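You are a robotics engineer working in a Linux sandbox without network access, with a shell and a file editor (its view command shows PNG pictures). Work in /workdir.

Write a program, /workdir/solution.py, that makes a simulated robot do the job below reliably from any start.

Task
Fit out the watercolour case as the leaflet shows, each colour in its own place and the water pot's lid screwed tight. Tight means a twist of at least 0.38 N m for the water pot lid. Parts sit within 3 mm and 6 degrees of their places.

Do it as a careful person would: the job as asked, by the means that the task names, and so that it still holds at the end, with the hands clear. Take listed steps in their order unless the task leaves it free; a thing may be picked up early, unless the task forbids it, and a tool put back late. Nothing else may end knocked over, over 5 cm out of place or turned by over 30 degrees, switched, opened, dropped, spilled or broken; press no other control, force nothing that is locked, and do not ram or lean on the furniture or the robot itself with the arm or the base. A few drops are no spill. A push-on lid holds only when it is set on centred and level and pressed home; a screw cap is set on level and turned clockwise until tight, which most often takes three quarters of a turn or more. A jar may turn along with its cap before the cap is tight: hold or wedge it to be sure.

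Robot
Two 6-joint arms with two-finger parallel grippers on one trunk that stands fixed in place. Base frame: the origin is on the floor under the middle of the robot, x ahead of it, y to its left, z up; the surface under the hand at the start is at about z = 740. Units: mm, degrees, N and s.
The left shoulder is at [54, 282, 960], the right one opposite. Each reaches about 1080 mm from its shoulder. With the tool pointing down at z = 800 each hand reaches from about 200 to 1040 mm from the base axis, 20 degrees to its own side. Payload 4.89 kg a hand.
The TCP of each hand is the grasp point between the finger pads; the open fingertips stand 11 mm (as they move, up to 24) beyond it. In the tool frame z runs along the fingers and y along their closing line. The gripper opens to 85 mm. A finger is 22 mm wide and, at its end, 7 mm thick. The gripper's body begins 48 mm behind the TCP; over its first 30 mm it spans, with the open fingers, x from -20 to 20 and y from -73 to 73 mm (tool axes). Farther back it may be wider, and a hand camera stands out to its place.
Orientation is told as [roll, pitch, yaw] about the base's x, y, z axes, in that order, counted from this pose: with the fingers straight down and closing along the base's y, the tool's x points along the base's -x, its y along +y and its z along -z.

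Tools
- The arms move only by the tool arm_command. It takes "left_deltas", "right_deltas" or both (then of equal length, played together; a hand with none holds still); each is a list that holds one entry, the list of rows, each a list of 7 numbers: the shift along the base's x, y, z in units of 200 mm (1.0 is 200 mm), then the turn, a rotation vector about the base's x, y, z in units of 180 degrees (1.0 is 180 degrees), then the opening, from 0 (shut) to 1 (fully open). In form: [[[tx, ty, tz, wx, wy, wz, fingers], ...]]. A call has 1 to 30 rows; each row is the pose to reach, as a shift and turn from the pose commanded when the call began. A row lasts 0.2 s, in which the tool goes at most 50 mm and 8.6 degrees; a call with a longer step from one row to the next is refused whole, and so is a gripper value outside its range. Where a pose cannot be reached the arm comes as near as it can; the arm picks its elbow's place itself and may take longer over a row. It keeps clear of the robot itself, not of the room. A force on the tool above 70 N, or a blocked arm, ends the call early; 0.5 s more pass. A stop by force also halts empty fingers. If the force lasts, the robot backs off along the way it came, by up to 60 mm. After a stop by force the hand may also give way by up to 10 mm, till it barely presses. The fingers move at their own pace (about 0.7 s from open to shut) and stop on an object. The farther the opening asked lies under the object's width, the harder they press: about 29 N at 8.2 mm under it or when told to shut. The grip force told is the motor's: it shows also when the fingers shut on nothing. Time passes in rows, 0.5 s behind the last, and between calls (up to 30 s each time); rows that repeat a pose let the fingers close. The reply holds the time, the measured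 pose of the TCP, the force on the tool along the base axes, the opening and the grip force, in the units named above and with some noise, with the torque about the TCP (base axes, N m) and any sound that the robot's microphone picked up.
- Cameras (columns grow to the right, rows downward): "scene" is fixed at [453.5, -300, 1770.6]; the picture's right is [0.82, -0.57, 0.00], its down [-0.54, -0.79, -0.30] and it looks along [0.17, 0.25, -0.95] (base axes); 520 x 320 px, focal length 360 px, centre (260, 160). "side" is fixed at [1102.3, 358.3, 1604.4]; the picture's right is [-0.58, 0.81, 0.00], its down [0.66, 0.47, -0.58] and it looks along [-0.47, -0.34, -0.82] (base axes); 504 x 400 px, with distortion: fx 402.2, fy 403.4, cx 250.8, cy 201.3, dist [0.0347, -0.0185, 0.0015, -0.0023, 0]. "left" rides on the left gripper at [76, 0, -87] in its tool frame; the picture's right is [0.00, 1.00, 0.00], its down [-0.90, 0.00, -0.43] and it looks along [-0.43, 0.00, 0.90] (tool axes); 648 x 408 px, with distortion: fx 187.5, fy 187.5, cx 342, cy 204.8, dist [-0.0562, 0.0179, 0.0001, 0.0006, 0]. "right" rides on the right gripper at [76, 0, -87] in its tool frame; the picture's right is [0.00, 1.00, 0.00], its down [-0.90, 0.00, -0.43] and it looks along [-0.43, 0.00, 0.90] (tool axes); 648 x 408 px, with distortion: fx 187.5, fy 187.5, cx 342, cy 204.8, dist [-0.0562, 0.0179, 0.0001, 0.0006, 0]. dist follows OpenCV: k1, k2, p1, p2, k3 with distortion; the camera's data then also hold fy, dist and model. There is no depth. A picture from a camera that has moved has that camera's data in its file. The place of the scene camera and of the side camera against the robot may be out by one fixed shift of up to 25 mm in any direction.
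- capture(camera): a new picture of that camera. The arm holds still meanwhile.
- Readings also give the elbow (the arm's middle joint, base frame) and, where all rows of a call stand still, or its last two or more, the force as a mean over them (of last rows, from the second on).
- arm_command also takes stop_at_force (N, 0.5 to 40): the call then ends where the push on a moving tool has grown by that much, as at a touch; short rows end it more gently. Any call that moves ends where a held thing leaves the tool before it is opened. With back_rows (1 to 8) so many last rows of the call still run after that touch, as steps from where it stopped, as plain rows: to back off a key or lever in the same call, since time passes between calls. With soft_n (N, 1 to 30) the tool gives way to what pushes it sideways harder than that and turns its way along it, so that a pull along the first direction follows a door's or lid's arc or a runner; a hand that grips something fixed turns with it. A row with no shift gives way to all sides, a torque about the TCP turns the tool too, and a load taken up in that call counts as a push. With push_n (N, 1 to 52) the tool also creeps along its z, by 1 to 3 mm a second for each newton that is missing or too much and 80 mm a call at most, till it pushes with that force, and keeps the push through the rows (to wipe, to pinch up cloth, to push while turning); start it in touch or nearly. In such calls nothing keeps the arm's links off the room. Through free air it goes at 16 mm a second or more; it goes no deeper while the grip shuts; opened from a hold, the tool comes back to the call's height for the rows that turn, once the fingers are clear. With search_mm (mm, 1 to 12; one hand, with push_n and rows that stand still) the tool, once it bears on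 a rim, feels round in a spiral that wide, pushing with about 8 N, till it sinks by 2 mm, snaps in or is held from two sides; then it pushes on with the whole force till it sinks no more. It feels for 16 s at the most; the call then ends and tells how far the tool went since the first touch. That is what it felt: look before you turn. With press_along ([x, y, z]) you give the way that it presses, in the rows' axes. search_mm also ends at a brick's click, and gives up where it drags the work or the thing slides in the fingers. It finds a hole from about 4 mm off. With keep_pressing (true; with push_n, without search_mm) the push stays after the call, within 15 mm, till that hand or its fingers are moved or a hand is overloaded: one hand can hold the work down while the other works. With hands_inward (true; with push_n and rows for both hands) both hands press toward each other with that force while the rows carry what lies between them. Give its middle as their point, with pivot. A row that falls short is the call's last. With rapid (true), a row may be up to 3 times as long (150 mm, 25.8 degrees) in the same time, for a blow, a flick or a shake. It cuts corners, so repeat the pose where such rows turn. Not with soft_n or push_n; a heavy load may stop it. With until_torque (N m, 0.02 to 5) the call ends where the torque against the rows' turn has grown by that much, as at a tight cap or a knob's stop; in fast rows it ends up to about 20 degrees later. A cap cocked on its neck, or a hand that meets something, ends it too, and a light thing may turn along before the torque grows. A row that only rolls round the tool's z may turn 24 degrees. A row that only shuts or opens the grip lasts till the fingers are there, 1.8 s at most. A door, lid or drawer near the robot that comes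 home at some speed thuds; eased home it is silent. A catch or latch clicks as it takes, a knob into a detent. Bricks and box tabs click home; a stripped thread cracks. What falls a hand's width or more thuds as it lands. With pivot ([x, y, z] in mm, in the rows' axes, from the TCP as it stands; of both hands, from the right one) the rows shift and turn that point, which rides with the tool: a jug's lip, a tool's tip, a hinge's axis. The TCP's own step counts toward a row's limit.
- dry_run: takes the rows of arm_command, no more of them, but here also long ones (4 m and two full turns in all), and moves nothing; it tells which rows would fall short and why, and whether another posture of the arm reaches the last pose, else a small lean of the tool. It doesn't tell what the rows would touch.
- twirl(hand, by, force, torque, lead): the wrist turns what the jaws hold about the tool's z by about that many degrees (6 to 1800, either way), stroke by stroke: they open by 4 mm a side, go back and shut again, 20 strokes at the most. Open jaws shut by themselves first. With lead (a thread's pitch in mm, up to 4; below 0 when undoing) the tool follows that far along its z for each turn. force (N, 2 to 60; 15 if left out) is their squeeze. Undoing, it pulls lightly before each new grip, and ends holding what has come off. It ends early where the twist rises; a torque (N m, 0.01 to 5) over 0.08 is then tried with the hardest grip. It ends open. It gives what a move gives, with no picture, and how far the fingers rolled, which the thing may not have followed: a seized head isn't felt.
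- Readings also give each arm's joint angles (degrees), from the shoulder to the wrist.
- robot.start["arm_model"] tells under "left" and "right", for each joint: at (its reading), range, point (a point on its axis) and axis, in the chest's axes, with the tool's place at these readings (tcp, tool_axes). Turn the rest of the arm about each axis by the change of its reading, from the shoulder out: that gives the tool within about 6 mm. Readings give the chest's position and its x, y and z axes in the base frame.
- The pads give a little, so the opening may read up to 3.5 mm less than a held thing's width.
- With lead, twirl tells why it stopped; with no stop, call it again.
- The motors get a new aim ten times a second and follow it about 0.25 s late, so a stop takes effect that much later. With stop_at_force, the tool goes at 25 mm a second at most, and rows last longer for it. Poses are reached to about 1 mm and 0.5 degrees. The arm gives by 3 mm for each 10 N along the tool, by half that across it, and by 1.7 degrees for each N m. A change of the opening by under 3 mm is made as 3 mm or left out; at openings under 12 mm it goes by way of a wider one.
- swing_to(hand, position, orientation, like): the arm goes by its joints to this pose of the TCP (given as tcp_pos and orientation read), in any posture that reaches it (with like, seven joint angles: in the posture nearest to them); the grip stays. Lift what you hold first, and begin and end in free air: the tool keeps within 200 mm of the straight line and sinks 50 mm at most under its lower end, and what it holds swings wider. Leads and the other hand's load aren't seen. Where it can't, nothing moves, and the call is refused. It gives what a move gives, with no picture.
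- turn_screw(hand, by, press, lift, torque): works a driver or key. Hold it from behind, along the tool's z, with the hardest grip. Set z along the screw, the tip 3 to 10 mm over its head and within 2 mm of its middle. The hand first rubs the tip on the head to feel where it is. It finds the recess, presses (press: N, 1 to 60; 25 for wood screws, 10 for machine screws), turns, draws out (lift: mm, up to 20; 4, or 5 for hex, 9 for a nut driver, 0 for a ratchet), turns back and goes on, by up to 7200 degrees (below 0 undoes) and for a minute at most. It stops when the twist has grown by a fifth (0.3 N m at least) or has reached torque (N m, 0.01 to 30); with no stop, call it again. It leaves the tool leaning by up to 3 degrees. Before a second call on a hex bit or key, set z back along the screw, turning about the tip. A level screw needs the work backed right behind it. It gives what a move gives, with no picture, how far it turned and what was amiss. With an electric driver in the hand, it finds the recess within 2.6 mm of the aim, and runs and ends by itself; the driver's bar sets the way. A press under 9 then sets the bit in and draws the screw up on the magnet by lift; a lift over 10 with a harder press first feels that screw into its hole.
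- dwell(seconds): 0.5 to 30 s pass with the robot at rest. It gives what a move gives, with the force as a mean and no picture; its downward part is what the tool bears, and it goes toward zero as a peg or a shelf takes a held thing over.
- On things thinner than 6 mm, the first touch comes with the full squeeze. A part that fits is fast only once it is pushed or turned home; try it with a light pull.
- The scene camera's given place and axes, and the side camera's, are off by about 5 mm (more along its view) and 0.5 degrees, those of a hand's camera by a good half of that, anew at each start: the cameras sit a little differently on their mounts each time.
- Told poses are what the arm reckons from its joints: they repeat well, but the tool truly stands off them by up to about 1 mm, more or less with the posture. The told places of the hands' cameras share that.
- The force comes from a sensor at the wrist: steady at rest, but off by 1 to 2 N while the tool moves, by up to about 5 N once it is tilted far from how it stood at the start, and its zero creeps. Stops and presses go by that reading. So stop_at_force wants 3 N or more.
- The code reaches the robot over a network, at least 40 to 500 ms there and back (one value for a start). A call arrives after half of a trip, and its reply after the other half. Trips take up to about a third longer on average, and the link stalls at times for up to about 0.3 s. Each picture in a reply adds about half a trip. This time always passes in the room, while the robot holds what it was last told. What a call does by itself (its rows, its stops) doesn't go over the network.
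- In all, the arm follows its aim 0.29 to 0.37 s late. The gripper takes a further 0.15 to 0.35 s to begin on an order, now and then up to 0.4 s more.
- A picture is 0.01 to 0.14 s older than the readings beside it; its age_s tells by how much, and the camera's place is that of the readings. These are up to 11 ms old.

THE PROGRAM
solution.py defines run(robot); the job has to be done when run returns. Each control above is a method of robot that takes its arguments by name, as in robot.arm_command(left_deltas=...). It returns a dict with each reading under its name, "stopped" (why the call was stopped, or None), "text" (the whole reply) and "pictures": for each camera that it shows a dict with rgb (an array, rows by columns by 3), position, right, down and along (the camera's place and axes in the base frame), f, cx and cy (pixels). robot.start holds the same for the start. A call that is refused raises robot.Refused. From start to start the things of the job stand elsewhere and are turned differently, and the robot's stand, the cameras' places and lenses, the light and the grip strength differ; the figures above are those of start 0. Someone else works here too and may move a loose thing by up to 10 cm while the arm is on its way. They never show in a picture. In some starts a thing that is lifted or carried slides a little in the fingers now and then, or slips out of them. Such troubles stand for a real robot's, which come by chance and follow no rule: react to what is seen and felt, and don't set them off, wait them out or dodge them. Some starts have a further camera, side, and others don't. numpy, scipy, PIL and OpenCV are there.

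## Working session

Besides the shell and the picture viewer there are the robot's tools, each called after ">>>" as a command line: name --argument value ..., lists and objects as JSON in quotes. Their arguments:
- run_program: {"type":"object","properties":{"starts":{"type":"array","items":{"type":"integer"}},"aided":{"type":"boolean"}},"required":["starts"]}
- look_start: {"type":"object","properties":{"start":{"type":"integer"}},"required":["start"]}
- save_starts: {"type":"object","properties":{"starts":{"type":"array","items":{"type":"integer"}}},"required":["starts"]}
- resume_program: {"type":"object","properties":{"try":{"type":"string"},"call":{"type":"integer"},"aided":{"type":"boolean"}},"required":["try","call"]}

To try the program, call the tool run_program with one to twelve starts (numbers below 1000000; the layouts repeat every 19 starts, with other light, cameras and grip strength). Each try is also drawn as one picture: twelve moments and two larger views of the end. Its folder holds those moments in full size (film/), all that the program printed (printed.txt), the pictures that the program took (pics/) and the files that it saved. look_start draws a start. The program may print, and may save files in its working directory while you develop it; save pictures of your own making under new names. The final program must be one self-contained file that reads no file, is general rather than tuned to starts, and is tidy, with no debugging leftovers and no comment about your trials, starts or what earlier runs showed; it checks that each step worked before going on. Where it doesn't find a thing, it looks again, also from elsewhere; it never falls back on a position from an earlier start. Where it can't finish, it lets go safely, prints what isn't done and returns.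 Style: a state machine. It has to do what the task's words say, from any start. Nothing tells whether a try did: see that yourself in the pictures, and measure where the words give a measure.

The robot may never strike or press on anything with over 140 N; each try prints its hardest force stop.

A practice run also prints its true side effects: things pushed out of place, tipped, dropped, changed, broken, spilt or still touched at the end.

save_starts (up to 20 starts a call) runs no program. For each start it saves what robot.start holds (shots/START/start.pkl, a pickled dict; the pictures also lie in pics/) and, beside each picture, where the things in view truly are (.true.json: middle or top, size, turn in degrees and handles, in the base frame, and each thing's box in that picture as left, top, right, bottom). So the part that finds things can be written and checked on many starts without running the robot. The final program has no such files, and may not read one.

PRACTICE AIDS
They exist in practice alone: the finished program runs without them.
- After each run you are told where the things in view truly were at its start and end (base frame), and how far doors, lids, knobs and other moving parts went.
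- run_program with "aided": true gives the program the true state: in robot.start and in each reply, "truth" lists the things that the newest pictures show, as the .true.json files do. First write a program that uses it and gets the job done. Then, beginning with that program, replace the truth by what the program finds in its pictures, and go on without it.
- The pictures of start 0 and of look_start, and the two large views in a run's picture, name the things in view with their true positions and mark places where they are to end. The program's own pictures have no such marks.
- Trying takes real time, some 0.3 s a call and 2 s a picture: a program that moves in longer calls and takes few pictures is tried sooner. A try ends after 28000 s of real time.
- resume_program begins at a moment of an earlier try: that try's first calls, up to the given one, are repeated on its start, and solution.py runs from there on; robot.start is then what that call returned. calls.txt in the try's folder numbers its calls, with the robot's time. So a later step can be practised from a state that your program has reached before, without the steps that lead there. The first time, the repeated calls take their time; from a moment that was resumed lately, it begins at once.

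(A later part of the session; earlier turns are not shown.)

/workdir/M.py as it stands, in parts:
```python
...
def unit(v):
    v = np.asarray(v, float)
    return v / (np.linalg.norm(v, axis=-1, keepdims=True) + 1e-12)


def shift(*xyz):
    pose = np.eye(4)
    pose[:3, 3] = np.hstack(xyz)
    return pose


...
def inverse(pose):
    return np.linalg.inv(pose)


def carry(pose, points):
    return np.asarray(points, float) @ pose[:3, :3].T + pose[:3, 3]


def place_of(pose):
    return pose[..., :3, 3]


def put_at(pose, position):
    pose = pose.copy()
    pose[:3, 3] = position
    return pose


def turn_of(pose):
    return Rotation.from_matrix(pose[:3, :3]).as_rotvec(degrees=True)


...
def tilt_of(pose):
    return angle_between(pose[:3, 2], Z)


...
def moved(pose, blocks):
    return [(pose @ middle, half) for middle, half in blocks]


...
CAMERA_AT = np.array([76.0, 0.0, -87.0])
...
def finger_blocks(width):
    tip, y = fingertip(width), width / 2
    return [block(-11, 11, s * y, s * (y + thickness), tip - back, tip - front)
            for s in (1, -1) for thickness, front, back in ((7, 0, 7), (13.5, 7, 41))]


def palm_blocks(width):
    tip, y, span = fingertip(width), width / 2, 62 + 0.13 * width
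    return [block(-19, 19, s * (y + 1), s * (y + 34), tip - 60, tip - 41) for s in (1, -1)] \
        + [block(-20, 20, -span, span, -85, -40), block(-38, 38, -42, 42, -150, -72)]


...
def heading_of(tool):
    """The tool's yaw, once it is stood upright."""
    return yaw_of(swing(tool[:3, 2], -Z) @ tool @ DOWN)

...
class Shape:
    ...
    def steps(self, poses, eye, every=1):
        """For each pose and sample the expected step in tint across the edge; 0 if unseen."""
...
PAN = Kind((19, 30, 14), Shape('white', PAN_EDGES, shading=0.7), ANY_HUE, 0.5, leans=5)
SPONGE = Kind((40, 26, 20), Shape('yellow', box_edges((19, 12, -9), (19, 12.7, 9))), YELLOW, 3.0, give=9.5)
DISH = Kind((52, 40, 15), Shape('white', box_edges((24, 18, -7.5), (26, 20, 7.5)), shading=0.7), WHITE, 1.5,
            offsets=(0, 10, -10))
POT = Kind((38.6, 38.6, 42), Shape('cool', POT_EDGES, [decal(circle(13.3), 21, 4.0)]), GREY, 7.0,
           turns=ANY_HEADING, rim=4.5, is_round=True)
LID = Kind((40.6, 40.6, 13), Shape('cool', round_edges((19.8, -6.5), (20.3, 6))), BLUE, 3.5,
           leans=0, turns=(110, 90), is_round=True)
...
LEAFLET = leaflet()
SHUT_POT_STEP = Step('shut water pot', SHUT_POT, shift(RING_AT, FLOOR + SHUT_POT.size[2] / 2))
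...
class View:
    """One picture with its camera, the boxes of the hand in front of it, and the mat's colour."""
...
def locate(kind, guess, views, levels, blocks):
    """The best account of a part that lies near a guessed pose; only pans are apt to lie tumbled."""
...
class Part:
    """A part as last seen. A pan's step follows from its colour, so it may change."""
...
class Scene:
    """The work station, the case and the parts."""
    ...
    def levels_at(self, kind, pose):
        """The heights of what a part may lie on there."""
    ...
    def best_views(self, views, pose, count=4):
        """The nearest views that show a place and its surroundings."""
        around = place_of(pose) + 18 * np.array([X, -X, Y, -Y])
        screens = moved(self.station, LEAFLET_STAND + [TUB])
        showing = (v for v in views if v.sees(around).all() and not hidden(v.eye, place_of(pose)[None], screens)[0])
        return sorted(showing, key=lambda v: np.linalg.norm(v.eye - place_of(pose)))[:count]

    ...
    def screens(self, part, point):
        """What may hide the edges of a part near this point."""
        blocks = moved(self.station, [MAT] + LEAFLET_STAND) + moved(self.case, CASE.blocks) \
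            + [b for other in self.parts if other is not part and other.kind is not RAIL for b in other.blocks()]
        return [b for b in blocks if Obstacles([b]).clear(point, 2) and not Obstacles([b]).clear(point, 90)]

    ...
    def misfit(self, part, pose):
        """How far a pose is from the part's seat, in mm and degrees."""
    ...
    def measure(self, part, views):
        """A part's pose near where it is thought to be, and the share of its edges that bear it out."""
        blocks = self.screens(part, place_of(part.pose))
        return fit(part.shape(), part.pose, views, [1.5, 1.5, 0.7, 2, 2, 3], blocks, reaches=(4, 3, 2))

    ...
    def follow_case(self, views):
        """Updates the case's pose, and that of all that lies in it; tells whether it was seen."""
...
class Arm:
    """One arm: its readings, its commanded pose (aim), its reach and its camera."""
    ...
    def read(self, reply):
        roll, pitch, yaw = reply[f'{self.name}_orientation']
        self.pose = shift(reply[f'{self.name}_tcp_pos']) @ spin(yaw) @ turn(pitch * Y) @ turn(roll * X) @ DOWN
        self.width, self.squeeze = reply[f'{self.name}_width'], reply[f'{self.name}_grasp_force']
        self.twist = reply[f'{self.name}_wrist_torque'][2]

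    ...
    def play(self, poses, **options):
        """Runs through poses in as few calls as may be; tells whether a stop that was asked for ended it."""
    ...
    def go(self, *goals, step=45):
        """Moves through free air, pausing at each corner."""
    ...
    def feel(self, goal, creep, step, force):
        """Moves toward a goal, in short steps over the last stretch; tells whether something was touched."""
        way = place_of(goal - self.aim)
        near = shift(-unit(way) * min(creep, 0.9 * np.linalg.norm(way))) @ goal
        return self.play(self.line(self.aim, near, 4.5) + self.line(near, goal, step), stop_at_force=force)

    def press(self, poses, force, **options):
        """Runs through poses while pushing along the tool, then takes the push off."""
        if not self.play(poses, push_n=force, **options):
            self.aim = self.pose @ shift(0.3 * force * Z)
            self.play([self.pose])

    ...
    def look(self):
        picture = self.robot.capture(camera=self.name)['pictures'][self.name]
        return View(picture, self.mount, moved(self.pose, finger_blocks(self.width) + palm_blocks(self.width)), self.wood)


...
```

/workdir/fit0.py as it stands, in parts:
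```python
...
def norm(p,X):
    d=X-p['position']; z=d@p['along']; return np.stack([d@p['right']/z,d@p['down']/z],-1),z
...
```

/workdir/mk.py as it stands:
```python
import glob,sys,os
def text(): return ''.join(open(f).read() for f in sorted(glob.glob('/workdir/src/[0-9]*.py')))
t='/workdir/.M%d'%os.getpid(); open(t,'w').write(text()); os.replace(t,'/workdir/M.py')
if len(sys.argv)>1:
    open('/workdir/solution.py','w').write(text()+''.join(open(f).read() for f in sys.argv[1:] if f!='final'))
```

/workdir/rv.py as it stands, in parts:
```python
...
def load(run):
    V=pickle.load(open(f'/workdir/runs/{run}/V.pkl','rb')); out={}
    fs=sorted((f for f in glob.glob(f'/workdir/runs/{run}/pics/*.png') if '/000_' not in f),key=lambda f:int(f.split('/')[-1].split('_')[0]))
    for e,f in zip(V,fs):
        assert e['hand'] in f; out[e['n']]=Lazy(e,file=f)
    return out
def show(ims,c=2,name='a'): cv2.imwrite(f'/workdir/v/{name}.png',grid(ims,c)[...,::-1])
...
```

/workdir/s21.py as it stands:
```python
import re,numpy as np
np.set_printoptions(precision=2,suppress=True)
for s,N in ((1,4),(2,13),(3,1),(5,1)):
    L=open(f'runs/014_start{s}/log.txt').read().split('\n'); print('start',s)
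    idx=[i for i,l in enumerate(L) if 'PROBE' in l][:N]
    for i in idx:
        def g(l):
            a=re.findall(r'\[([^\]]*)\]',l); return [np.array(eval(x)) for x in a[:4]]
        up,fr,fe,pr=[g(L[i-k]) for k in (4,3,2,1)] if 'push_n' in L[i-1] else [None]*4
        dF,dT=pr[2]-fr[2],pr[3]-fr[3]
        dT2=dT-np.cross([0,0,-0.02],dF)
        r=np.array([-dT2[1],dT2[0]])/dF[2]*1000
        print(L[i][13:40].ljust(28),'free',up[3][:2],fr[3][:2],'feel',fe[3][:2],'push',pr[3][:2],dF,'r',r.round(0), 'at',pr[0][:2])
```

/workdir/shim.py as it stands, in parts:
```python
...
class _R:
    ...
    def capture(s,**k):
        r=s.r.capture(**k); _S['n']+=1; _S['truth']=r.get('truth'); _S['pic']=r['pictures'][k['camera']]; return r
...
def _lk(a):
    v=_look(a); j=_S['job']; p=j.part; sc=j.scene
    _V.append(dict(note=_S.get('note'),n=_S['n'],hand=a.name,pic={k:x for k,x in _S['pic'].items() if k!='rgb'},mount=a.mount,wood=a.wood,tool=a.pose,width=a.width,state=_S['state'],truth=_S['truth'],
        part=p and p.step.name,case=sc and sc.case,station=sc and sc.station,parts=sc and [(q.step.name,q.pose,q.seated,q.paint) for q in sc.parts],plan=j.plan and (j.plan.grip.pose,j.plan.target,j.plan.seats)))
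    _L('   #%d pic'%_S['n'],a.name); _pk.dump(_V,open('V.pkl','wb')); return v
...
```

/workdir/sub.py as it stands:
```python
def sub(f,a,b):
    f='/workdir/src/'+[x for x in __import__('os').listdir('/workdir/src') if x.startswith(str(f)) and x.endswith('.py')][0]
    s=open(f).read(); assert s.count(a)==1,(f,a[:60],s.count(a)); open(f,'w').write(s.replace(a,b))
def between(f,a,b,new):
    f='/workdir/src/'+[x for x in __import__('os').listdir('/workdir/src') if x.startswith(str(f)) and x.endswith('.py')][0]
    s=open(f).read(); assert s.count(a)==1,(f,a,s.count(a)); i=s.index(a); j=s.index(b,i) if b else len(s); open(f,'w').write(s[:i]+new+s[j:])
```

```bash
cd /workdir && grep -m1 -B6 PROBE runs/014_start1/log.txt | cut -c1-260; sed -i 's/for k in (4,3,2,1)\] if .push_n. in L\[i-1\] else \[None\]\*4/for k in (5,4,3,2)]/' s21.py; python s21.py
```

```text
 720.0   held -0.2 0.8  case (713.4 -160.5 749.8|t0.0 y0.3)
 721.6    #360 r 2  o31 [760.2, -275.1, 857.9] [0.1, 0.2, 110.3] F [-0.8, 0.4, 0.0] T [-0.1, -0.11, -0.02] w 40.8 40.6  
 722.9    #361 r 2  o31 [760.0, -275.0, 831.5] [0.0, 0.2, 110.3] F [-0.2, 0.3, 1.1] T [-0.09, -0.04, 0.02] w 40.8 40.6  
 725.6    #362 r 14 {'stop_at_force': 4} o31 [760.4, -274.2, 825.2] [0.0, 0.2, 110.3] F [-0.6, 0.0, 1.7] T [-0.06, -0.1, 0.0] w 40.8 41.0 stopped in row 10 (right hand): the force on the tool changed by as much as was asked; the commanded pose now lies on the 
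 728.1    #363 r 8 {'push_n': 8} o31 [760.8, -273.8, 824.9] [-0.1, 0.1, 110.3] F [-1.2, 0.2, 7.1] T [-0.01, -0.08, -0.01] w 40.8 40.5  
 729.1    #364 r 1  o31 [760.3, -274.3, 825.1] [-0.1, 0.2, 110.3] F [-0.1, 0.0, 3.5] T [0.0, -0.15, 0.0] w 40.8 40.4  
 729.1 PROBE 0 0 0 0.0 -0.1 [0.3 0.2]
start 1
0 0 0 0.0 -0.1 [0.3 0.2]     free [-0.1  -0.11] [-0.09 -0.04] feel [-0.06 -0.1 ] push [-0.01 -0.08] [-1.  -0.1  6. ] r [10. 14.] at [ 760.8 -273.8]
1 0 0 -0.2 0.0 [ 0.8 -0.2]   free [-0.08 -0.03] [-0.14 -0.06] feel [-0.01  0.07] push [0.05 0.02] [ 0.  -0.8  8.8] r [-9. 23.] at [ 761.2 -274.4]
-1 0 0 0.0 -0.3 [-0.7 -0.5]  free [-0.01 -0.03] [-0.03  0.01] feel [-0.06 -0.01] push [-0.03 -0.12] [-0.1  0.8  7.8] r [17. -2.] at [ 759.3 -275.4]
0 1 0 -0.5 -4.9 [0.3 1.1]    free [-0.12  0.01] [-0.05 -0.05] feel [-0.06 -0.04] push [-0.03 -0.04] [-1.3 -0.2  8.4] r [2. 3.] at [ 760.5 -273.4]
start 2
0 0 0 0.2 -0.7 [ 0.3 -0. ]   free [-0.04  0.15] [0.   0.17] feel [-0.01  0.14] push [0.03 0.22] [-1.4 -2.   7.4] r [-3.  9.] at [ 761.5 -126.9]
1 0 0 -0.4 -0.6 [0.6 0.5]    free [-0.02  0.05] [-0.05  0.06] feel [0.02 0.18] push [0.07 0.33] [-0.3 -0.9  8.2] r [-32.  17.] at [ 761.9 -125.8]
-1 0 0 -0.8 -1.2 [-0.6 -0.3  free [0.   0.09] [-0.09  0.16] feel [-0.03  0.15] push [0.12 0.13] [-1.2 -0.7  7.2] r [ 8. 31.] at [ 760.7 -126.4]
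0 1 0 -1.0 -1.2 [-0.   1.6]  free [-0.02  0.05] [-0.03  0.1 ] feel [-0.02  0.14] push [0.1  0.13] [-0.7  0.2  8.3] r [-2. 15.] at [ 760.9 -125.3]
0 -1 0 -1.0 -0.9 [ 0.7 -1.2  free [-0.06  0.13] [-0.12  0.11] feel [0.02 0.04] push [0.07 0.15] [-0.5  0.   7.9] r [-4. 24.] at [ 761.6 -127.7]
2 0 0 -1.0 -1.0 [1.6 0.4]    free [0.01 0.13] [-0.03  0.1 ] feel [0.03 0.12] push [0.03 0.29] [-1.1 -0.4  9.1] r [-18.   7.] at [ 762.7 -126.1]
-2 0 0 -1.0 -1.2 [-1.5 -0.2  free [-0.09  0.11] [-0.01  0.1 ] feel [0.03 0.21] push [0.18 0.29] [ 0.2 -0.1  7.8] r [-25.  25.] at [ 759.7 -126.9]
0 2 0 -1.0 -1.1 [0.1 1.9]    free [-0.03  0.02] [0.01 0.04] feel [-0.04  0.14] push [-0.1   0.03] [0.4 0.5 7.5] r [  0. -16.] at [ 760.9 -124.8]
0 -2 0 -0.9 -1.3 [ 0.2 -1.9  free [-0.05  0.19] [-0.12  0.09] feel [-0.05  0.1 ] push [0.06 0.09] [-0.5  0.2  8.1] r [ 1. 22.] at [ 761.1 -128.5]
0 0 45 -1.0 -1.3 [-0. -0.]   free [-0.05  0.03] [0.02 0.06] feel [-0.03  0.16] push [0.08 0.19] [-0.5  1.3  8.4] r [-14.   4.] at [ 761.  -126.2]
0 0 90 -0.5 -0.7 [-0.  -0.4  free [0.01 0.1 ] [-0.06  0.18] feel [0.07 0.09] push [0.15 0.26] [-1.7 -0.7  9.5] r [-5. 24.] at [ 761.2 -126.6]
0 0 135 -0.6 -0.7 [ 0.2 -0.  free [-0.02  0.15] [0.04 0.14] feel [-0.03  0.19] push [0.09 0.17] [-0.1  1.3  8.9] r [-3.  3.] at [ 761.1 -126.6]
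0 0 180 -0.5 -0.7 [-0.  -0.  free [0.   0.09] [-0.06 -0.04] feel [0.02 0.03] push [ 0.11 -0.06] [ 0.4 -1.4  9.7] r [ 1. 20.] at [ 761.2 -126.4]
start 3
0 0 0 -0.5 -0.6 [0.7 0.3]    free [ 0.06 -0.01] [0.09 0.01] feel [ 0.07 -0.03] push [0.01 0.13] [-1.  -0.3  7.4] r [-14. -10.] at [762.4 -73.5]
start 5
0 0 0 0.0 -0.4 [0.3 0.4]     free [-0.09  0.06] [-0.05  0.15] feel [0.03 0.02] push [0.06 0.05] [-1.3 -1.8  7.2] r [17. 20.] at [ 762.8 -126.3]
```

```bash
cd /workdir && grep -n -B4 -m1 "#212" runs/014_start2/log.txt | cut -c1-200; sed -n 209,213p runs/014_start2/calls.txt | cut -c1-200; grep -n "search_mm" runs/01[34]*/log.txt | head -3 | cut -c1-700
cat > ex2.py <<'E'

class _R:
    def __init__(s,r):
        s.r=r; s.Refused=r.Refused; s.start=dict(r.start); s.t0=r.start['t']
        s.start.setdefault('arm_model',{h:{'point':[[60,420*q,0]]} for h,q in(('left',1),('right',-1))}); s.start.setdefault('chest position',[0,0,960])
    def arm_command(s,**k):
        s.last=s.r.arm_command(**k); return s.last
def run(robot):
    R=_R(robot); arm=Arm(R,'right'); arm.opening=30.6; tool=shift(-6*Z)@arm.pose
    arm.feel(shift(-8*Z)@tool,14,1,4); print('touch',place_of(arm.pose-tool).round(1))
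    try: arm.press([arm.aim]*3,8,search_mm=3)
    except Setback as e: print('SB')
    print(round(R.last['t']-R.t0),place_of(arm.pose-tool).round(1),R.last['stopped'],R.last['right_force'])
E
python mk.py ex2.py
```

```text
242- 382.3    #209 pic right
243- 382.3   held None 0.3  case (715.7 -12.1 749.4|t0.0 y-0.3)
244- 383.8    #210 r 2  o31 [760.6, -126.7, 857.4] [0.2, 0.4, 109.6] F [1.1, 0.3, -0.6] T [-0.04, 0.15, -0.01] w 40.7 40.0  
245- 385.0    #211 r 2  o31 [761.0, -126.3, 831.3] [0.1, 0.4, 109.6] F [1.2, 0.0, -0.2] T [0.0, 0.17, 0.01] w 40.7 39.7  
246: 387.6    #212 r 14 {'stop_at_force': 4} o31 [760.9, -126.2, 825.0] [0.2, 0.4, 109.6] F [0.6, -0.5, 0.4] T [-0.01, 0.14, 0.02] w 40.7 40.2 stopped in row 10 (right hand): the force on the tool cha
209 382.4 s capture
210 383.8 s arm_command
211 385.0 s arm_command
212 387.6 s arm_command
213 390.0 s arm_command
runs/013_start0/log.txt:323: 367.3    #223 l 3 {'push_n': 8, 'search_mm': 4} o20 [808.5, 8.9, 790.0] [0.6, -0.1, -89.4] F [1.2, -0.7, 0.8] T [0.14, -0.13, -0.03] w 29.9 26.2 stopped in row 3 (left hand): it sank and bears again, or is held from two sides; the commanded pose is now the measured one 
runs/013_start0/log.txt:705: 854.1    #494 r 3 {'push_n': 8, 'search_mm': 4} o0 [813.5, -176.1, 820.0] [1.1, 0.5, 2.8] F [-4.5, 10.3, 6.4] T [0.45, 0.27, 0.08] w 40.7 28.3  
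runs/013_start2/log.txt:227: 262.6    #157 l 3 {'push_n': 8, 'search_mm': 4} o20 [761.6, 59.8, 790.9] [-0.3, -0.6, -90.3] F [-1.1, -0.5, 1.3] T [0.06, -0.01, -0.04] w 29.9 39.5 stopped in row 3 (left hand): it sank and bears again, or is held from two sides; the commanded pose is now the measured one 
```

>>> resume_program --try "014_start2" --call 211

```text
start 2: the program ran to its end; ended at 406 s after 3 calls; force stops 0; side effects: palette lid is still touched; picture: runs/015_start2/film.png
truly, at the start (base frame, mm): watercolour case middle [715.0, -10.0, 760.0], turned -90.0 degrees; pan rail middle [587.0, -360.0, 753.0], turned -83.0 degrees; white paint pan middle [543.0, 397.0, 756.0], turned -116.0 degrees; yellow paint pan middle [718.0, 177.0, 756.0], turned 119.0 degrees; orange paint pan middle [690.0, 415.0, 756.0], turned 35.0 degrees; red paint pan middle [522.0, 268.0, 751.0], turned -147.0 degrees; pink paint pan middle [608.0, 322.0, 756.0], turned -84.0 degrees; purple paint pan middle [762.0, 291.0, 756.0], turned -97.0 degrees; pan rail middle [650.0, -295.0, 753.0], turned -90.0 degrees; blue paint pan middle [579.0, 126.0, 756.0], turned 159.0 degrees; teal paint pan middle [640.0, 205.0, 756.0], turned 130.0 degrees; green paint pan middle [639.0, 429.0, 752.0], turned -177.0 degrees; beige paint pan middle [795.0, 398.0, 756.0], turned -90.0 degrees; brown paint pan middle [726.0, 243.0, 756.0], turned 101.0 degrees; black paint pan middle [794.0, 185.0, 756.0], turned 69.0 degrees; china mixing dish middle [785.0, -433.0, 756.0], turned 174.0 degrees
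truly, at the end (base frame, mm): watercolour case middle [715.0, -10.0, 760.0], turned -90.0 degrees; pan rail middle [587.0, -360.0, 753.0], turned -83.0 degrees; white paint pan middle [543.0, 396.0, 756.0], turned -117.0 degrees; yellow paint pan middle [718.0, 176.0, 756.0], turned 120.0 degrees; orange paint pan middle [691.0, 414.0, 756.0], turned 35.0 degrees; red paint pan middle [522.0, 268.0, 751.0], turned -147.0 degrees; pink paint pan middle [608.0, 322.0, 756.0], turned -84.0 degrees; purple paint pan middle [762.0, 291.0, 756.0], turned -97.0 degrees; pan rail middle [650.0, -295.0, 753.0], turned -90.0 degrees; blue paint pan middle [579.0, 126.0, 756.0], turned 159.0 degrees; teal paint pan middle [640.0, 205.0, 756.0], turned 130.0 degrees; green paint pan middle [639.0, 429.0, 752.0], turned -178.0 degrees; beige paint pan middle [795.0, 398.0, 756.0], turned -90.0 degrees; brown paint pan middle [726.0, 243.0, 756.0], turned 101.0 degrees; black paint pan middle [794.0, 185.0, 756.0], turned 69.0 degrees; china mixing dish middle [785.0, -435.0, 756.0], turned 173.0 degrees
touch [-0.5  0.  -0.1]
21 [-0.2  0.7 -1.2] None [1.3, -1.0, 2.1]
```

```bash
cd /workdir
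python - <<'E'
s=open('/workdir/ex2.py').read()
s=s[:s.index('def run(robot)')]+'''def run(robot):
    R=_R(robot); arm=Arm(R,'right'); arm.opening=30.6; t0=tool=shift(-6*Z)@arm.pose
    def T(): return np.array(R.last['right_wrist_torque'])
    fr=[]
    for k in range(4): arm.play([arm.aim]*4); fr.append(T()[:2])
    print('free',np.array(fr).T.round(2).tolist()); free=np.mean(fr,0)
    for k in range(14):
        arm.go(shift(3*Z)@tool); arm.feel(shift(-8*Z)@tool,11,1,4)
        ts=[]
        for j in range(2): arm.play([arm.aim]*4,push_n=12); arm.aim=arm.pose@shift(3.6*Z); ts.append(T()[:2]-free)
        p=place_of(arm.pose-t0); d=np.mean(ts,0); r=np.array([-d[1],d[0]])/12*1000
        print(p.round(1),r.round(),np.round(R.last['right_force']))
        if p[2]<-3.5: break
        tool=shift(*(p[:2]+0.7*unit(r)),0)@t0
        arm.go(put_at(arm.aim,[*arm.pose[:2,3],t0[2,3]+3]))
'''
open('/workdir/ex2.py','w').write(s)
E
python mk.py ex2.py
```

```text
(no output)
```

>>> resume_program --try "014_start2" --call 211

```text
start 2: the program ran to its end; ended at 422 s after 23 calls; force stops 0; side effects: palette lid is still touched; picture: runs/016_start2/film.png
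truly, at the start (base frame, mm): watercolour case middle [715.0, -10.0, 760.0], turned -90.0 degrees; pan rail middle [587.0, -360.0, 753.0], turned -83.0 degrees; white paint pan middle [543.0, 397.0, 756.0], turned -116.0 degrees; yellow paint pan middle [718.0, 177.0, 756.0], turned 119.0 degrees; orange paint pan middle [690.0, 415.0, 756.0], turned 35.0 degrees; red paint pan middle [522.0, 268.0, 751.0], turned -147.0 degrees; pink paint pan middle [608.0, 322.0, 756.0], turned -84.0 degrees; purple paint pan middle [762.0, 291.0, 756.0], turned -97.0 degrees; pan rail middle [650.0, -295.0, 753.0], turned -90.0 degrees; blue paint pan middle [579.0, 126.0, 756.0], turned 159.0 degrees; teal paint pan middle [640.0, 205.0, 756.0], turned 130.0 degrees; green paint pan middle [639.0, 429.0, 752.0], turned -177.0 degrees; beige paint pan middle [795.0, 398.0, 756.0], turned -90.0 degrees; brown paint pan middle [726.0, 243.0, 756.0], turned 101.0 degrees; black paint pan middle [794.0, 185.0, 756.0], turned 69.0 degrees; china mixing dish middle [785.0, -433.0, 756.0], turned 174.0 degrees
truly, at the end (base frame, mm): watercolour case middle [715.0, -10.0, 760.0], turned -90.0 degrees; pan rail middle [587.0, -360.0, 753.0], turned -83.0 degrees; white paint pan middle [543.0, 396.0, 756.0], turned -117.0 degrees; yellow paint pan middle [718.0, 176.0, 756.0], turned 120.0 degrees; orange paint pan middle [691.0, 414.0, 756.0], turned 35.0 degrees; red paint pan middle [522.0, 268.0, 751.0], turned -147.0 degrees; pink paint pan middle [608.0, 322.0, 756.0], turned -84.0 degrees; purple paint pan middle [762.0, 291.0, 756.0], turned -97.0 degrees; pan rail middle [650.0, -295.0, 753.0], turned -90.0 degrees; blue paint pan middle [579.0, 126.0, 756.0], turned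 159.0 degrees; teal paint pan middle [640.0, 205.0, 756.0], turned 130.0 degrees; green paint pan middle [639.0, 429.0, 752.0], turned -178.0 degrees; beige paint pan middle [795.0, 398.0, 756.0], turned -90.0 degrees; brown paint pan middle [726.0, 243.0, 756.0], turned 101.0 degrees; black paint pan middle [794.0, 185.0, 756.0], turned 69.0 degrees; china mixing dish middle [785.0, -435.0, 756.0], turned 173.0 degrees
free [[0.0, -0.01, 0.0, 0.02], [0.17, 0.13, 0.12, 0.15]]
[ 0.4 -0.6 -1.5] [-10.   5.] [ 1. -2. 12.]
[-0.2  0.7 -1.9] [-6. 14.] [-0.  0. 11.]
[ 0.4  1.1 -1.7] [ 7. 15.] [-1.  1. 11.]
[ 0.1  1.9 -6.3] [-21.  -3.] [-1. -0. 12.]
```

```bash
cd /workdir
cat > s22.py <<'E'
from rv import *
def cases():
    out=[]
    for s in (1,2,3,4,5,14):
        V=[e for e in load(f'014_start{s}').values() if e['note']]
        groups={}
        for e in V: groups.setdefault((e['note'][0],round(heading_of(e['tool'])/10)),[]).append(e)
        for (name,_),es in groups.items():
            if len(es)<2: continue
            es=es[:2]; T=es[0]['note'][1]; sc=Scene(es[0]['station']); sc.case=es[0]['case']
            for p,(n,P,se,pa) in zip(sc.parts,es[0]['parts']): p.pose=P
            part=[p for p,q in zip(sc.parts,es[0]['parts']) if q[0]==name][0]
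            out.append(dict(s=s,name=name,kind=part.kind,T=T,tool=es[0]['tool'],views=[e['view'] for e in es],levels=sc.levels_at(part.kind,T),blocks=sc.screens(part,place_of(T)),paint=[q[3] for q in es[0]['parts'] if q[0]==name][0]))
    return out
if __name__=='__main__':
    C=cases()
    for kind in (PAN,SPONGE,DISH,LID,POT):
        E=[]
        for c in C:
            if c['kind'] is not kind: continue
            r=locate(kind,shift(1,-1,0)@c['T'],c['views'],c['levels'],c['blocks'])
            e=place_of(r.pose-c['T'])@c['tool'][:3,:3]; E.append([*e[:2],tilt_of(r.pose),r.share])
            if kind is not PAN: print(c['s'],c['name'],np.round(E[-1],2))
        print('==',len(E),'mean',np.mean(E,0),'sd',np.std(E,0))
E
OMP_NUM_THREADS=1 python s22.py | paste - - - | column -t -s $'\t' | cut -c1-170
```

```text
bash: column: command not found
```

```bash
cd /workdir && OMP_NUM_THREADS=1 python s22.py | paste - - - | cut -c1-190
```

```text
== 23 mean [-0.17 -0.18  0.65  0.68] sd [0.56 0.53 2.77 0.08]	3 sponge [-0.13  1.14  0.    0.69]	5 sponge [-1.09  0.26  0.    0.65]
14 sponge [ 0.34 -0.3   0.    0.67]	14 sponge [0.6  0.34 0.   0.76]	== 4 mean [-0.07  0.36  0.    0.69] sd [0.64 0.51 0.   0.04]
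1 dish [ 0.33 -0.21  0.    0.59]	1 dish [0.63 0.94 0.   0.56]	2 dish [-1.54  0.33  0.    0.61]
2 dish [ 0.33 -1.97  0.    0.6 ]	4 dish [-0.88 -0.37  0.    0.66]	5 dish [-0.51  0.06  0.    0.67]
5 dish [ 0.76 -0.29  0.    0.63]	== 7 mean [-0.13 -0.22  0.    0.62] sd [0.8  0.83 0.   0.04]	1 lid [-0.03 -0.63  0.    0.64]
1 lid [0.42 0.32 0.   0.73]	2 lid [-1.09  0.48  0.    0.67]	2 lid [-0.22 -1.5   0.    0.63]
3 lid [-0.22  1.22  0.    0.69]	3 lid [-1.05  0.11  0.    0.69]	4 lid [-0.59 -0.67  0.    0.72]
4 lid [ 0.58 -1.11  0.    0.69]	5 lid [-0.88  0.61  0.    0.74]	5 lid [-0.05 -0.73  0.    0.72]
14 lid [-0.48 -0.2   0.    0.7 ]	14 lid [ 0.57 -0.16  0.    0.69]	== 12 mean [-0.25 -0.19  0.    0.69] sd [0.56 0.75 0.   0.03]
1 water pot [ 0.06 -0.59  0.    0.79]	1 water pot [0.43 0.45 0.   0.84]	2 water pot [-1.44  0.78  0.    0.74]
2 water pot [-0.56 -1.51  0.    0.77]	3 water pot [0.19 1.14 0.   0.82]	3 water pot [-1.28  0.4   0.    0.81]
5 water pot [-0.88 -0.2   0.    0.87]	5 water pot [ 0.22 -0.66  0.    0.79]	14 water pot [-0.6  -0.88  0.    0.81]
== 9 mean [-0.43 -0.12  0.    0.81] sd [0.65 0.82 0.   0.04]		
```

```bash
cd /workdir && cat > s23.py <<'E'
from s22 import *
for s in (1,2,3,4,5,14):
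    V=load(f'014_start{s}')
    for hand in('left','right'):
        M=[inverse(e['tool'])@e['view'].told for e in V.values() if e['hand']==hand]
        P=np.array([place_of(m) for m in M]); A=np.array([turn_of(inverse(M[0])@m) for m in M])
        mt=[e['mount'] for e in V.values() if e['hand']==hand][-1]
        print(s,hand,P.mean(0),P.std(0),A.std(0),'mount',place_of(mt),turn_of(mt))
for s in (1,2,3,4,5,14):
    V=[e for e in load(f'014_start{s}').values() if e['note']]; done=set()
    for e in V:
        n,T=e['note']
        if n in done: continue
        t=[t for t in e['truth'] if np.linalg.norm(t['centre']-place_of(T))<8]
        if t: done.add(n); print(s,e['hand'],n,'touch-true',place_of(T)-t[0]['centre'],t[0]['centre'])
E
OMP_NUM_THREADS=1 python s23.py
```

```text
1 left [ 76.66  -0.31 -86.93] [0.21 0.25 0.13] [0.05 0.06 0.03] mount [ 0.79  0.93 -0.9 ] [0.05 0.11 0.04]
1 right [ 76.91  -0.17 -86.77] [0.29 0.56 0.16] [0.07 0.05 0.04] mount [1.1  0.26 1.69] [ 0.17 -0.05  0.03]
2 left [ 76.41  -0.48 -86.92] [0.33 0.21 0.18] [0.05 0.05 0.04] mount [-0.2   2.15 -4.58] [0.   0.1  0.11]
2 right [ 76.17  -0.69 -86.78] [0.51 0.52 0.17] [0.05 0.06 0.04] mount [-0.15 -0.33 -0.08] [0.12 0.05 0.09]
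3 left [ 75.97   0.27 -86.88] [0.4  0.29 0.22] [0.05 0.04 0.04] mount [-2.08  0.24  6.2 ] [0.13 0.06 0.03]
3 right [ 75.85   0.34 -86.61] [0.57 0.52 0.17] [0.04 0.04 0.04] mount [ 0.14  3.95 -2.35] [-0.03  0.01  0.01]
4 left [ 76.49  -0.3  -86.88] [0.35 0.28 0.22] [0.05 0.04 0.04] mount [-1.9   0.34 -0.65] [-0.04 -0.01  0.08]
4 right [ 76.73  -0.3  -86.77] [0.34 0.47 0.18] [0.05 0.05 0.03] mount [-0.36  2.49  0.77] [-0.12  0.06  0.19]
5 left [ 76.28  -0.39 -86.86] [0.25 0.36 0.24] [0.04 0.05 0.03] mount [-2.38 -2.37  0.16] [ 0.08 -0.01 -0.12]
5 right [ 76.28  -0.52 -86.73] [0.44 0.37 0.21] [0.04 0.04 0.03] mount [-1.18 -2.33 -1.71] [ 0.13 -0.02  0.01]
14 left [ 76.71   0.01 -86.9 ] [0.23 0.29 0.19] [0.05 0.03 0.03] mount [ 1.05 -0.33 -2.53] [ 0.22  0.13 -0.04]
14 right [ 76.97   0.05 -86.73] [0.38 0.48 0.18] [0.04 0.04 0.04] mount [ 0.01 -0.44 -0.5 ] [ 0.19  0.1  -0.02]
1 right yellow pan touch-true [-1.17  0.71  0.82] [717.0, 122.0, 756.0]
1 right red pan touch-true [-0.61  0.41  0.82] [546.0, 29.0, 756.0]
1 right white pan touch-true [0.04 0.62 0.83] [770.0, 41.0, 756.0]
1 right dish touch-true [0.64 0.63 1.33] [673.0, -588.0, 756.0]
2 right yellow pan touch-true [ 0.2  -0.47  0.38] [718.0, 176.0, 756.0]
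2 left orange pan touch-true [0.05 0.38 0.38] [691.0, 414.0, 756.0]
2 left white pan touch-true [0.52 0.24 0.38] [543.0, 396.0, 756.0]
2 right dish touch-true [-0.63 -0.27  0.88] [785.0, -435.0, 756.0]
3 left yellow pan touch-true [0.01 0.68 0.62] [674.0, 359.0, 756.0]
3 left beige pan touch-true [-0.13 -0.3   0.62] [564.0, 455.0, 756.0]
4 left orange pan touch-true [0.32 0.03 1.07] [798.0, 217.0, 756.0]
4 left purple pan touch-true [0.6  0.   1.07] [725.0, 238.0, 756.0]
4 left yellow pan touch-true [0.53 0.32 1.07] [872.0, 264.0, 756.0]
4 right dish touch-true [0.16 0.24 1.57] [890.0, -423.0, 756.0]
5 left orange pan touch-true [-0.69  0.66  0.82] [733.0, 407.0, 756.0]
5 right dish touch-true [ 0.92 -0.61  1.32] [668.0, -435.0, 756.0]
14 left orange pan touch-true [-0.44  0.01  0.02] [788.0, 384.0, 756.0]
14 left purple pan touch-true [-0.43  0.41  0.02] [865.0, 376.0, 756.0]
14 left red pan touch-true [-0.07  0.75 -2.72] [722.0, 200.0, 756.0]
```

```bash
cd /workdir && cat > s23.py <<'E'
from s22 import *
C=cases()
for s in (1,2,3,4,5,14):
    V=load(f'014_start{s}')
    for hand in('left','right'):
        es=[e for e in V.values() if e['hand']==hand]
        D=np.array([place_of(e['view'].told)-carry(e['tool'],CAMERA_AT) for e in es])
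        A=np.vstack([np.hstack([np.eye(3),e['tool'][:3,:3]]) for e in es]); x=np.linalg.lstsq(np.vstack([A,0.01*np.eye(6)[3:]]),np.r_[D.ravel(),0,0,0],rcond=None)[0]
        Rr=np.array([turn_of(e['view'].told@inverse(e['tool']@inverse(es[0]['tool'])@es[0]['view'].told)) for e in es])
        E=[]
        for c in C:
            if c['s']==s and np.linalg.norm(place_of(c['tool'])-place_of(min(es,key=lambda e:np.linalg.norm(e['tool']-c['tool']))['tool']))<.01:
                E.append(place_of(locate(c['kind'],c['T'],c['views'],c['levels'],c['blocks']).pose-c['T'])[:2])
        print(s,hand,'D',D.mean(0),D.std(0),'fit base',x[:3],'tool',x[3:],'res',(A@x-D.ravel()).std().round(2),'| vis-touch',len(E),np.mean(E,0) if E else '',np.std(E,0) if E else '')
E
OMP_NUM_THREADS=1 python s23.py
```

```text
1 left D [-0.66 -0.27 -0.08] [0.21 0.28 0.14] fit base [-0.34 -0.09  0.25] tool [ 0.38 -0.22  0.32] res 0.17 | vis-touch 0  
1 right D [-0.92 -0.52 -0.23] [0.24 0.29 0.16] fit base [-0.67 -0.45  0.22] tool [0.37 0.01 0.45] res 0.18 | vis-touch 10 [-0.42 -0.38] [0.37 0.32]
2 left D [-0.39 -0.58 -0.07] [0.18 0.22 0.14] fit base [-0.18 -0.53  0.29] tool [ 0.28 -0.06  0.36] res 0.15 | vis-touch 4 [-0.07 -0.83] [0.17 0.27]
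2 right D [-0.28 -0.92 -0.23] [0.21 0.27 0.16] fit base [-0.07 -0.99  0.59] tool [ 0.32 -0.01  0.82] res 0.17 | vis-touch 7 [ 0.04 -1.5 ] [0.27 0.26]
3 left D [ 0.3   0.29 -0.13] [0.25 0.28 0.23] fit base [ 0.55  0.2  -0.62] tool [ 0.33  0.03 -0.5 ] res 0.21 | vis-touch 4 [0.71 0.22] [0.25 0.26]
3 right D [ 0.54  0.5  -0.38] [0.3  0.35 0.15] fit base [ 0.87  0.49 -0.11] tool [0.47 0.03 0.27] res 0.2 | vis-touch 5 [1.16 0.15] [0.08 0.24]
4 left D [-0.6  -0.16 -0.12] [0.25 0.3  0.22] fit base [-0.41 -0.21  0.7 ] tool [ 0.32 -0.04  0.82] res 0.21 | vis-touch 5 [-0.77 -0.59] [0.23 0.17]
4 right D [-0.78 -0.45 -0.27] [0.23 0.29 0.15] fit base [-0.55 -0.45  0.41] tool [ 0.37 -0.02  0.66] res 0.17 | vis-touch 3 [-0.42 -0.91] [0.15 0.2 ]
5 left D [-0.25 -0.49 -0.13] [0.23 0.29 0.21] fit base [-0.01 -0.5   0.29] tool [ 0.35 -0.04  0.41] res 0.19 | vis-touch 1 [ 0.51 -0.51] [0. 0.]
5 right D [-0.17 -0.7  -0.27] [0.25 0.31 0.21] fit base [ 0.1  -0.73  0.66] tool [0.39 0.01 0.93] res 0.21 | vis-touch 7 [ 0.25 -0.68] [0.42 0.21]
14 left D [-0.67  0.17 -0.12] [0.19 0.37 0.17] fit base [-0.33  0.16  0.34] tool [ 0.45 -0.06  0.45] res 0.2 | vis-touch 4 [-0.16 -0.1 ] [0.15 0.38]
14 right D [-1.08  0.13 -0.28] [0.24 0.27 0.17] fit base [-0.84 -0.    0.57] tool [0.36 0.12 0.85] res 0.18 | vis-touch 5 [-0.56 -0.24] [0.26 0.23]
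```

```bash
cd /workdir
python - <<'E'
from sub import *
sub(7,"""        picture = self.robot.capture(camera=self.name)['pictures'][self.name]
        return View(picture, self.mount, moved(self.pose, finger_blocks(self.width) + palm_blocks(self.width)), self.wood)""",
"""        \"\"\"A picture, with the camera placed by the tool's reading so that seeing and gripping agree.\"\"\"
        reply = self.robot.capture(camera=self.name)
        self.read(reply)
        picture = dict(reply['pictures'][self.name], position=carry(self.pose, CAMERA_AT))
        hand = moved(self.pose, finger_blocks(self.width) + palm_blocks(self.width))
        return View(picture, self.mount, hand, self.wood)""")
sub(7,"self.twist = reply[f'{self.name}_wrist_torque'][2]","self.torque = np.array(reply[f'{self.name}_wrist_torque'])")
s=open('shim.py').read()
s=s.replace("pic={k:x for k,x in _S['pic'].items() if k!='rgb'}","pic={**{k:x for k,x in _S['pic'].items() if k!='rgb'},'position':place_of(v.told)}")
open('shim.py','w').write(s)
E
cat > s24.py <<'E'
from rv import *
import sys
def scene_of(e):
    sc=Scene(e['station']); sc.case=e['case']; steps={s.name:s for s in LEAFLET+[SHUT_POT_STEP]}; sc.parts=[]
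    for n,P,se,pa in e['parts']:
        p=Part(steps[n]); p.pose,p.seated,p.paint=P,se,pa; sc.parts.append(p)
    return sc
if __name__=='__main__':
    R={}
    for s in (0,4,5):
        V=load(f'013_start{s}')
        for e in V.values():
            if e['state']=='check':
                sc=scene_of(e); p=[p for p in sc.parts if p.step.name==e['part']][0]
                T,sh=sc.measure(p,[e['view']]); R.setdefault(('check',p.step.name.split()[-1]),[]).append([*sc.misfit(p,T),sh])
        es=[e for e in V.values() if e['state']=='inspect']; sc=scene_of(es[-1]); vs=[e['view'] for e in es]; sc.follow_case(vs)
        for p in sc.parts:
            T,sh=sc.measure(p,sc.best_views(vs,p.pose)); R.setdefault(('insp',p.step.name.split()[-1]),[]).append([*sc.misfit(p,T),sh])
        if s==int(sys.argv[1]): show([v.rgb for v in vs],2)
    for k,r in sorted(R.items()): r=np.array(r); print(k,len(r),'dist',np.percentile(r[:,0],[50,100]),'ang',np.percentile(r[:,1],[50,100]),'share',np.percentile(r[:,2],[0,50,100]))
E
OMP_NUM_THREADS=1 python s24.py 5
```

```text
('check', 'brush') 3 dist [0.54 0.75] ang [1.29 1.41] share [0.9  0.9  0.91]
('check', 'dish') 3 dist [0.72 1.22] ang [0.61 1.29] share [0.68 0.77 0.77]
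('check', 'pan') 36 dist [1.09 2.64] ang [1.23 2.21] share [0.39 0.59 0.85]
('check', 'pot') 6 dist [0.92 1.93] ang [1.19 1.67] share [0.69 0.8  0.84]
('check', 'rail') 6 dist [0.57 1.29] ang [0.77 0.84] share [0.64 0.82 0.84]
('check', 'sponge') 3 dist [0.78 1.44] ang [0.87 1.36] share [0.5  0.53 0.77]
('insp', 'brush') 3 dist [0.85 0.92] ang [1.29 1.57] share [0.88 0.89 0.91]
('insp', 'dish') 3 dist [0.99 1.23] ang [0.76 1.18] share [0.79 0.8  0.81]
('insp', 'pan') 36 dist [1.69 2.44] ang [1.35 3.8 ] share [0.45 0.68 0.75]
('insp', 'pot') 3 dist [1.68 2.26] ang [1.48 2.07] share [0.42 0.47 0.47]
('insp', 'rail') 6 dist [0.82 1.64] ang [1.67 3.  ] share [0.61 0.68 0.73]
('insp', 'sponge') 3 dist [1.05 1.2 ] ang [1.83 1.83] share [0.54 0.58 0.67]
```

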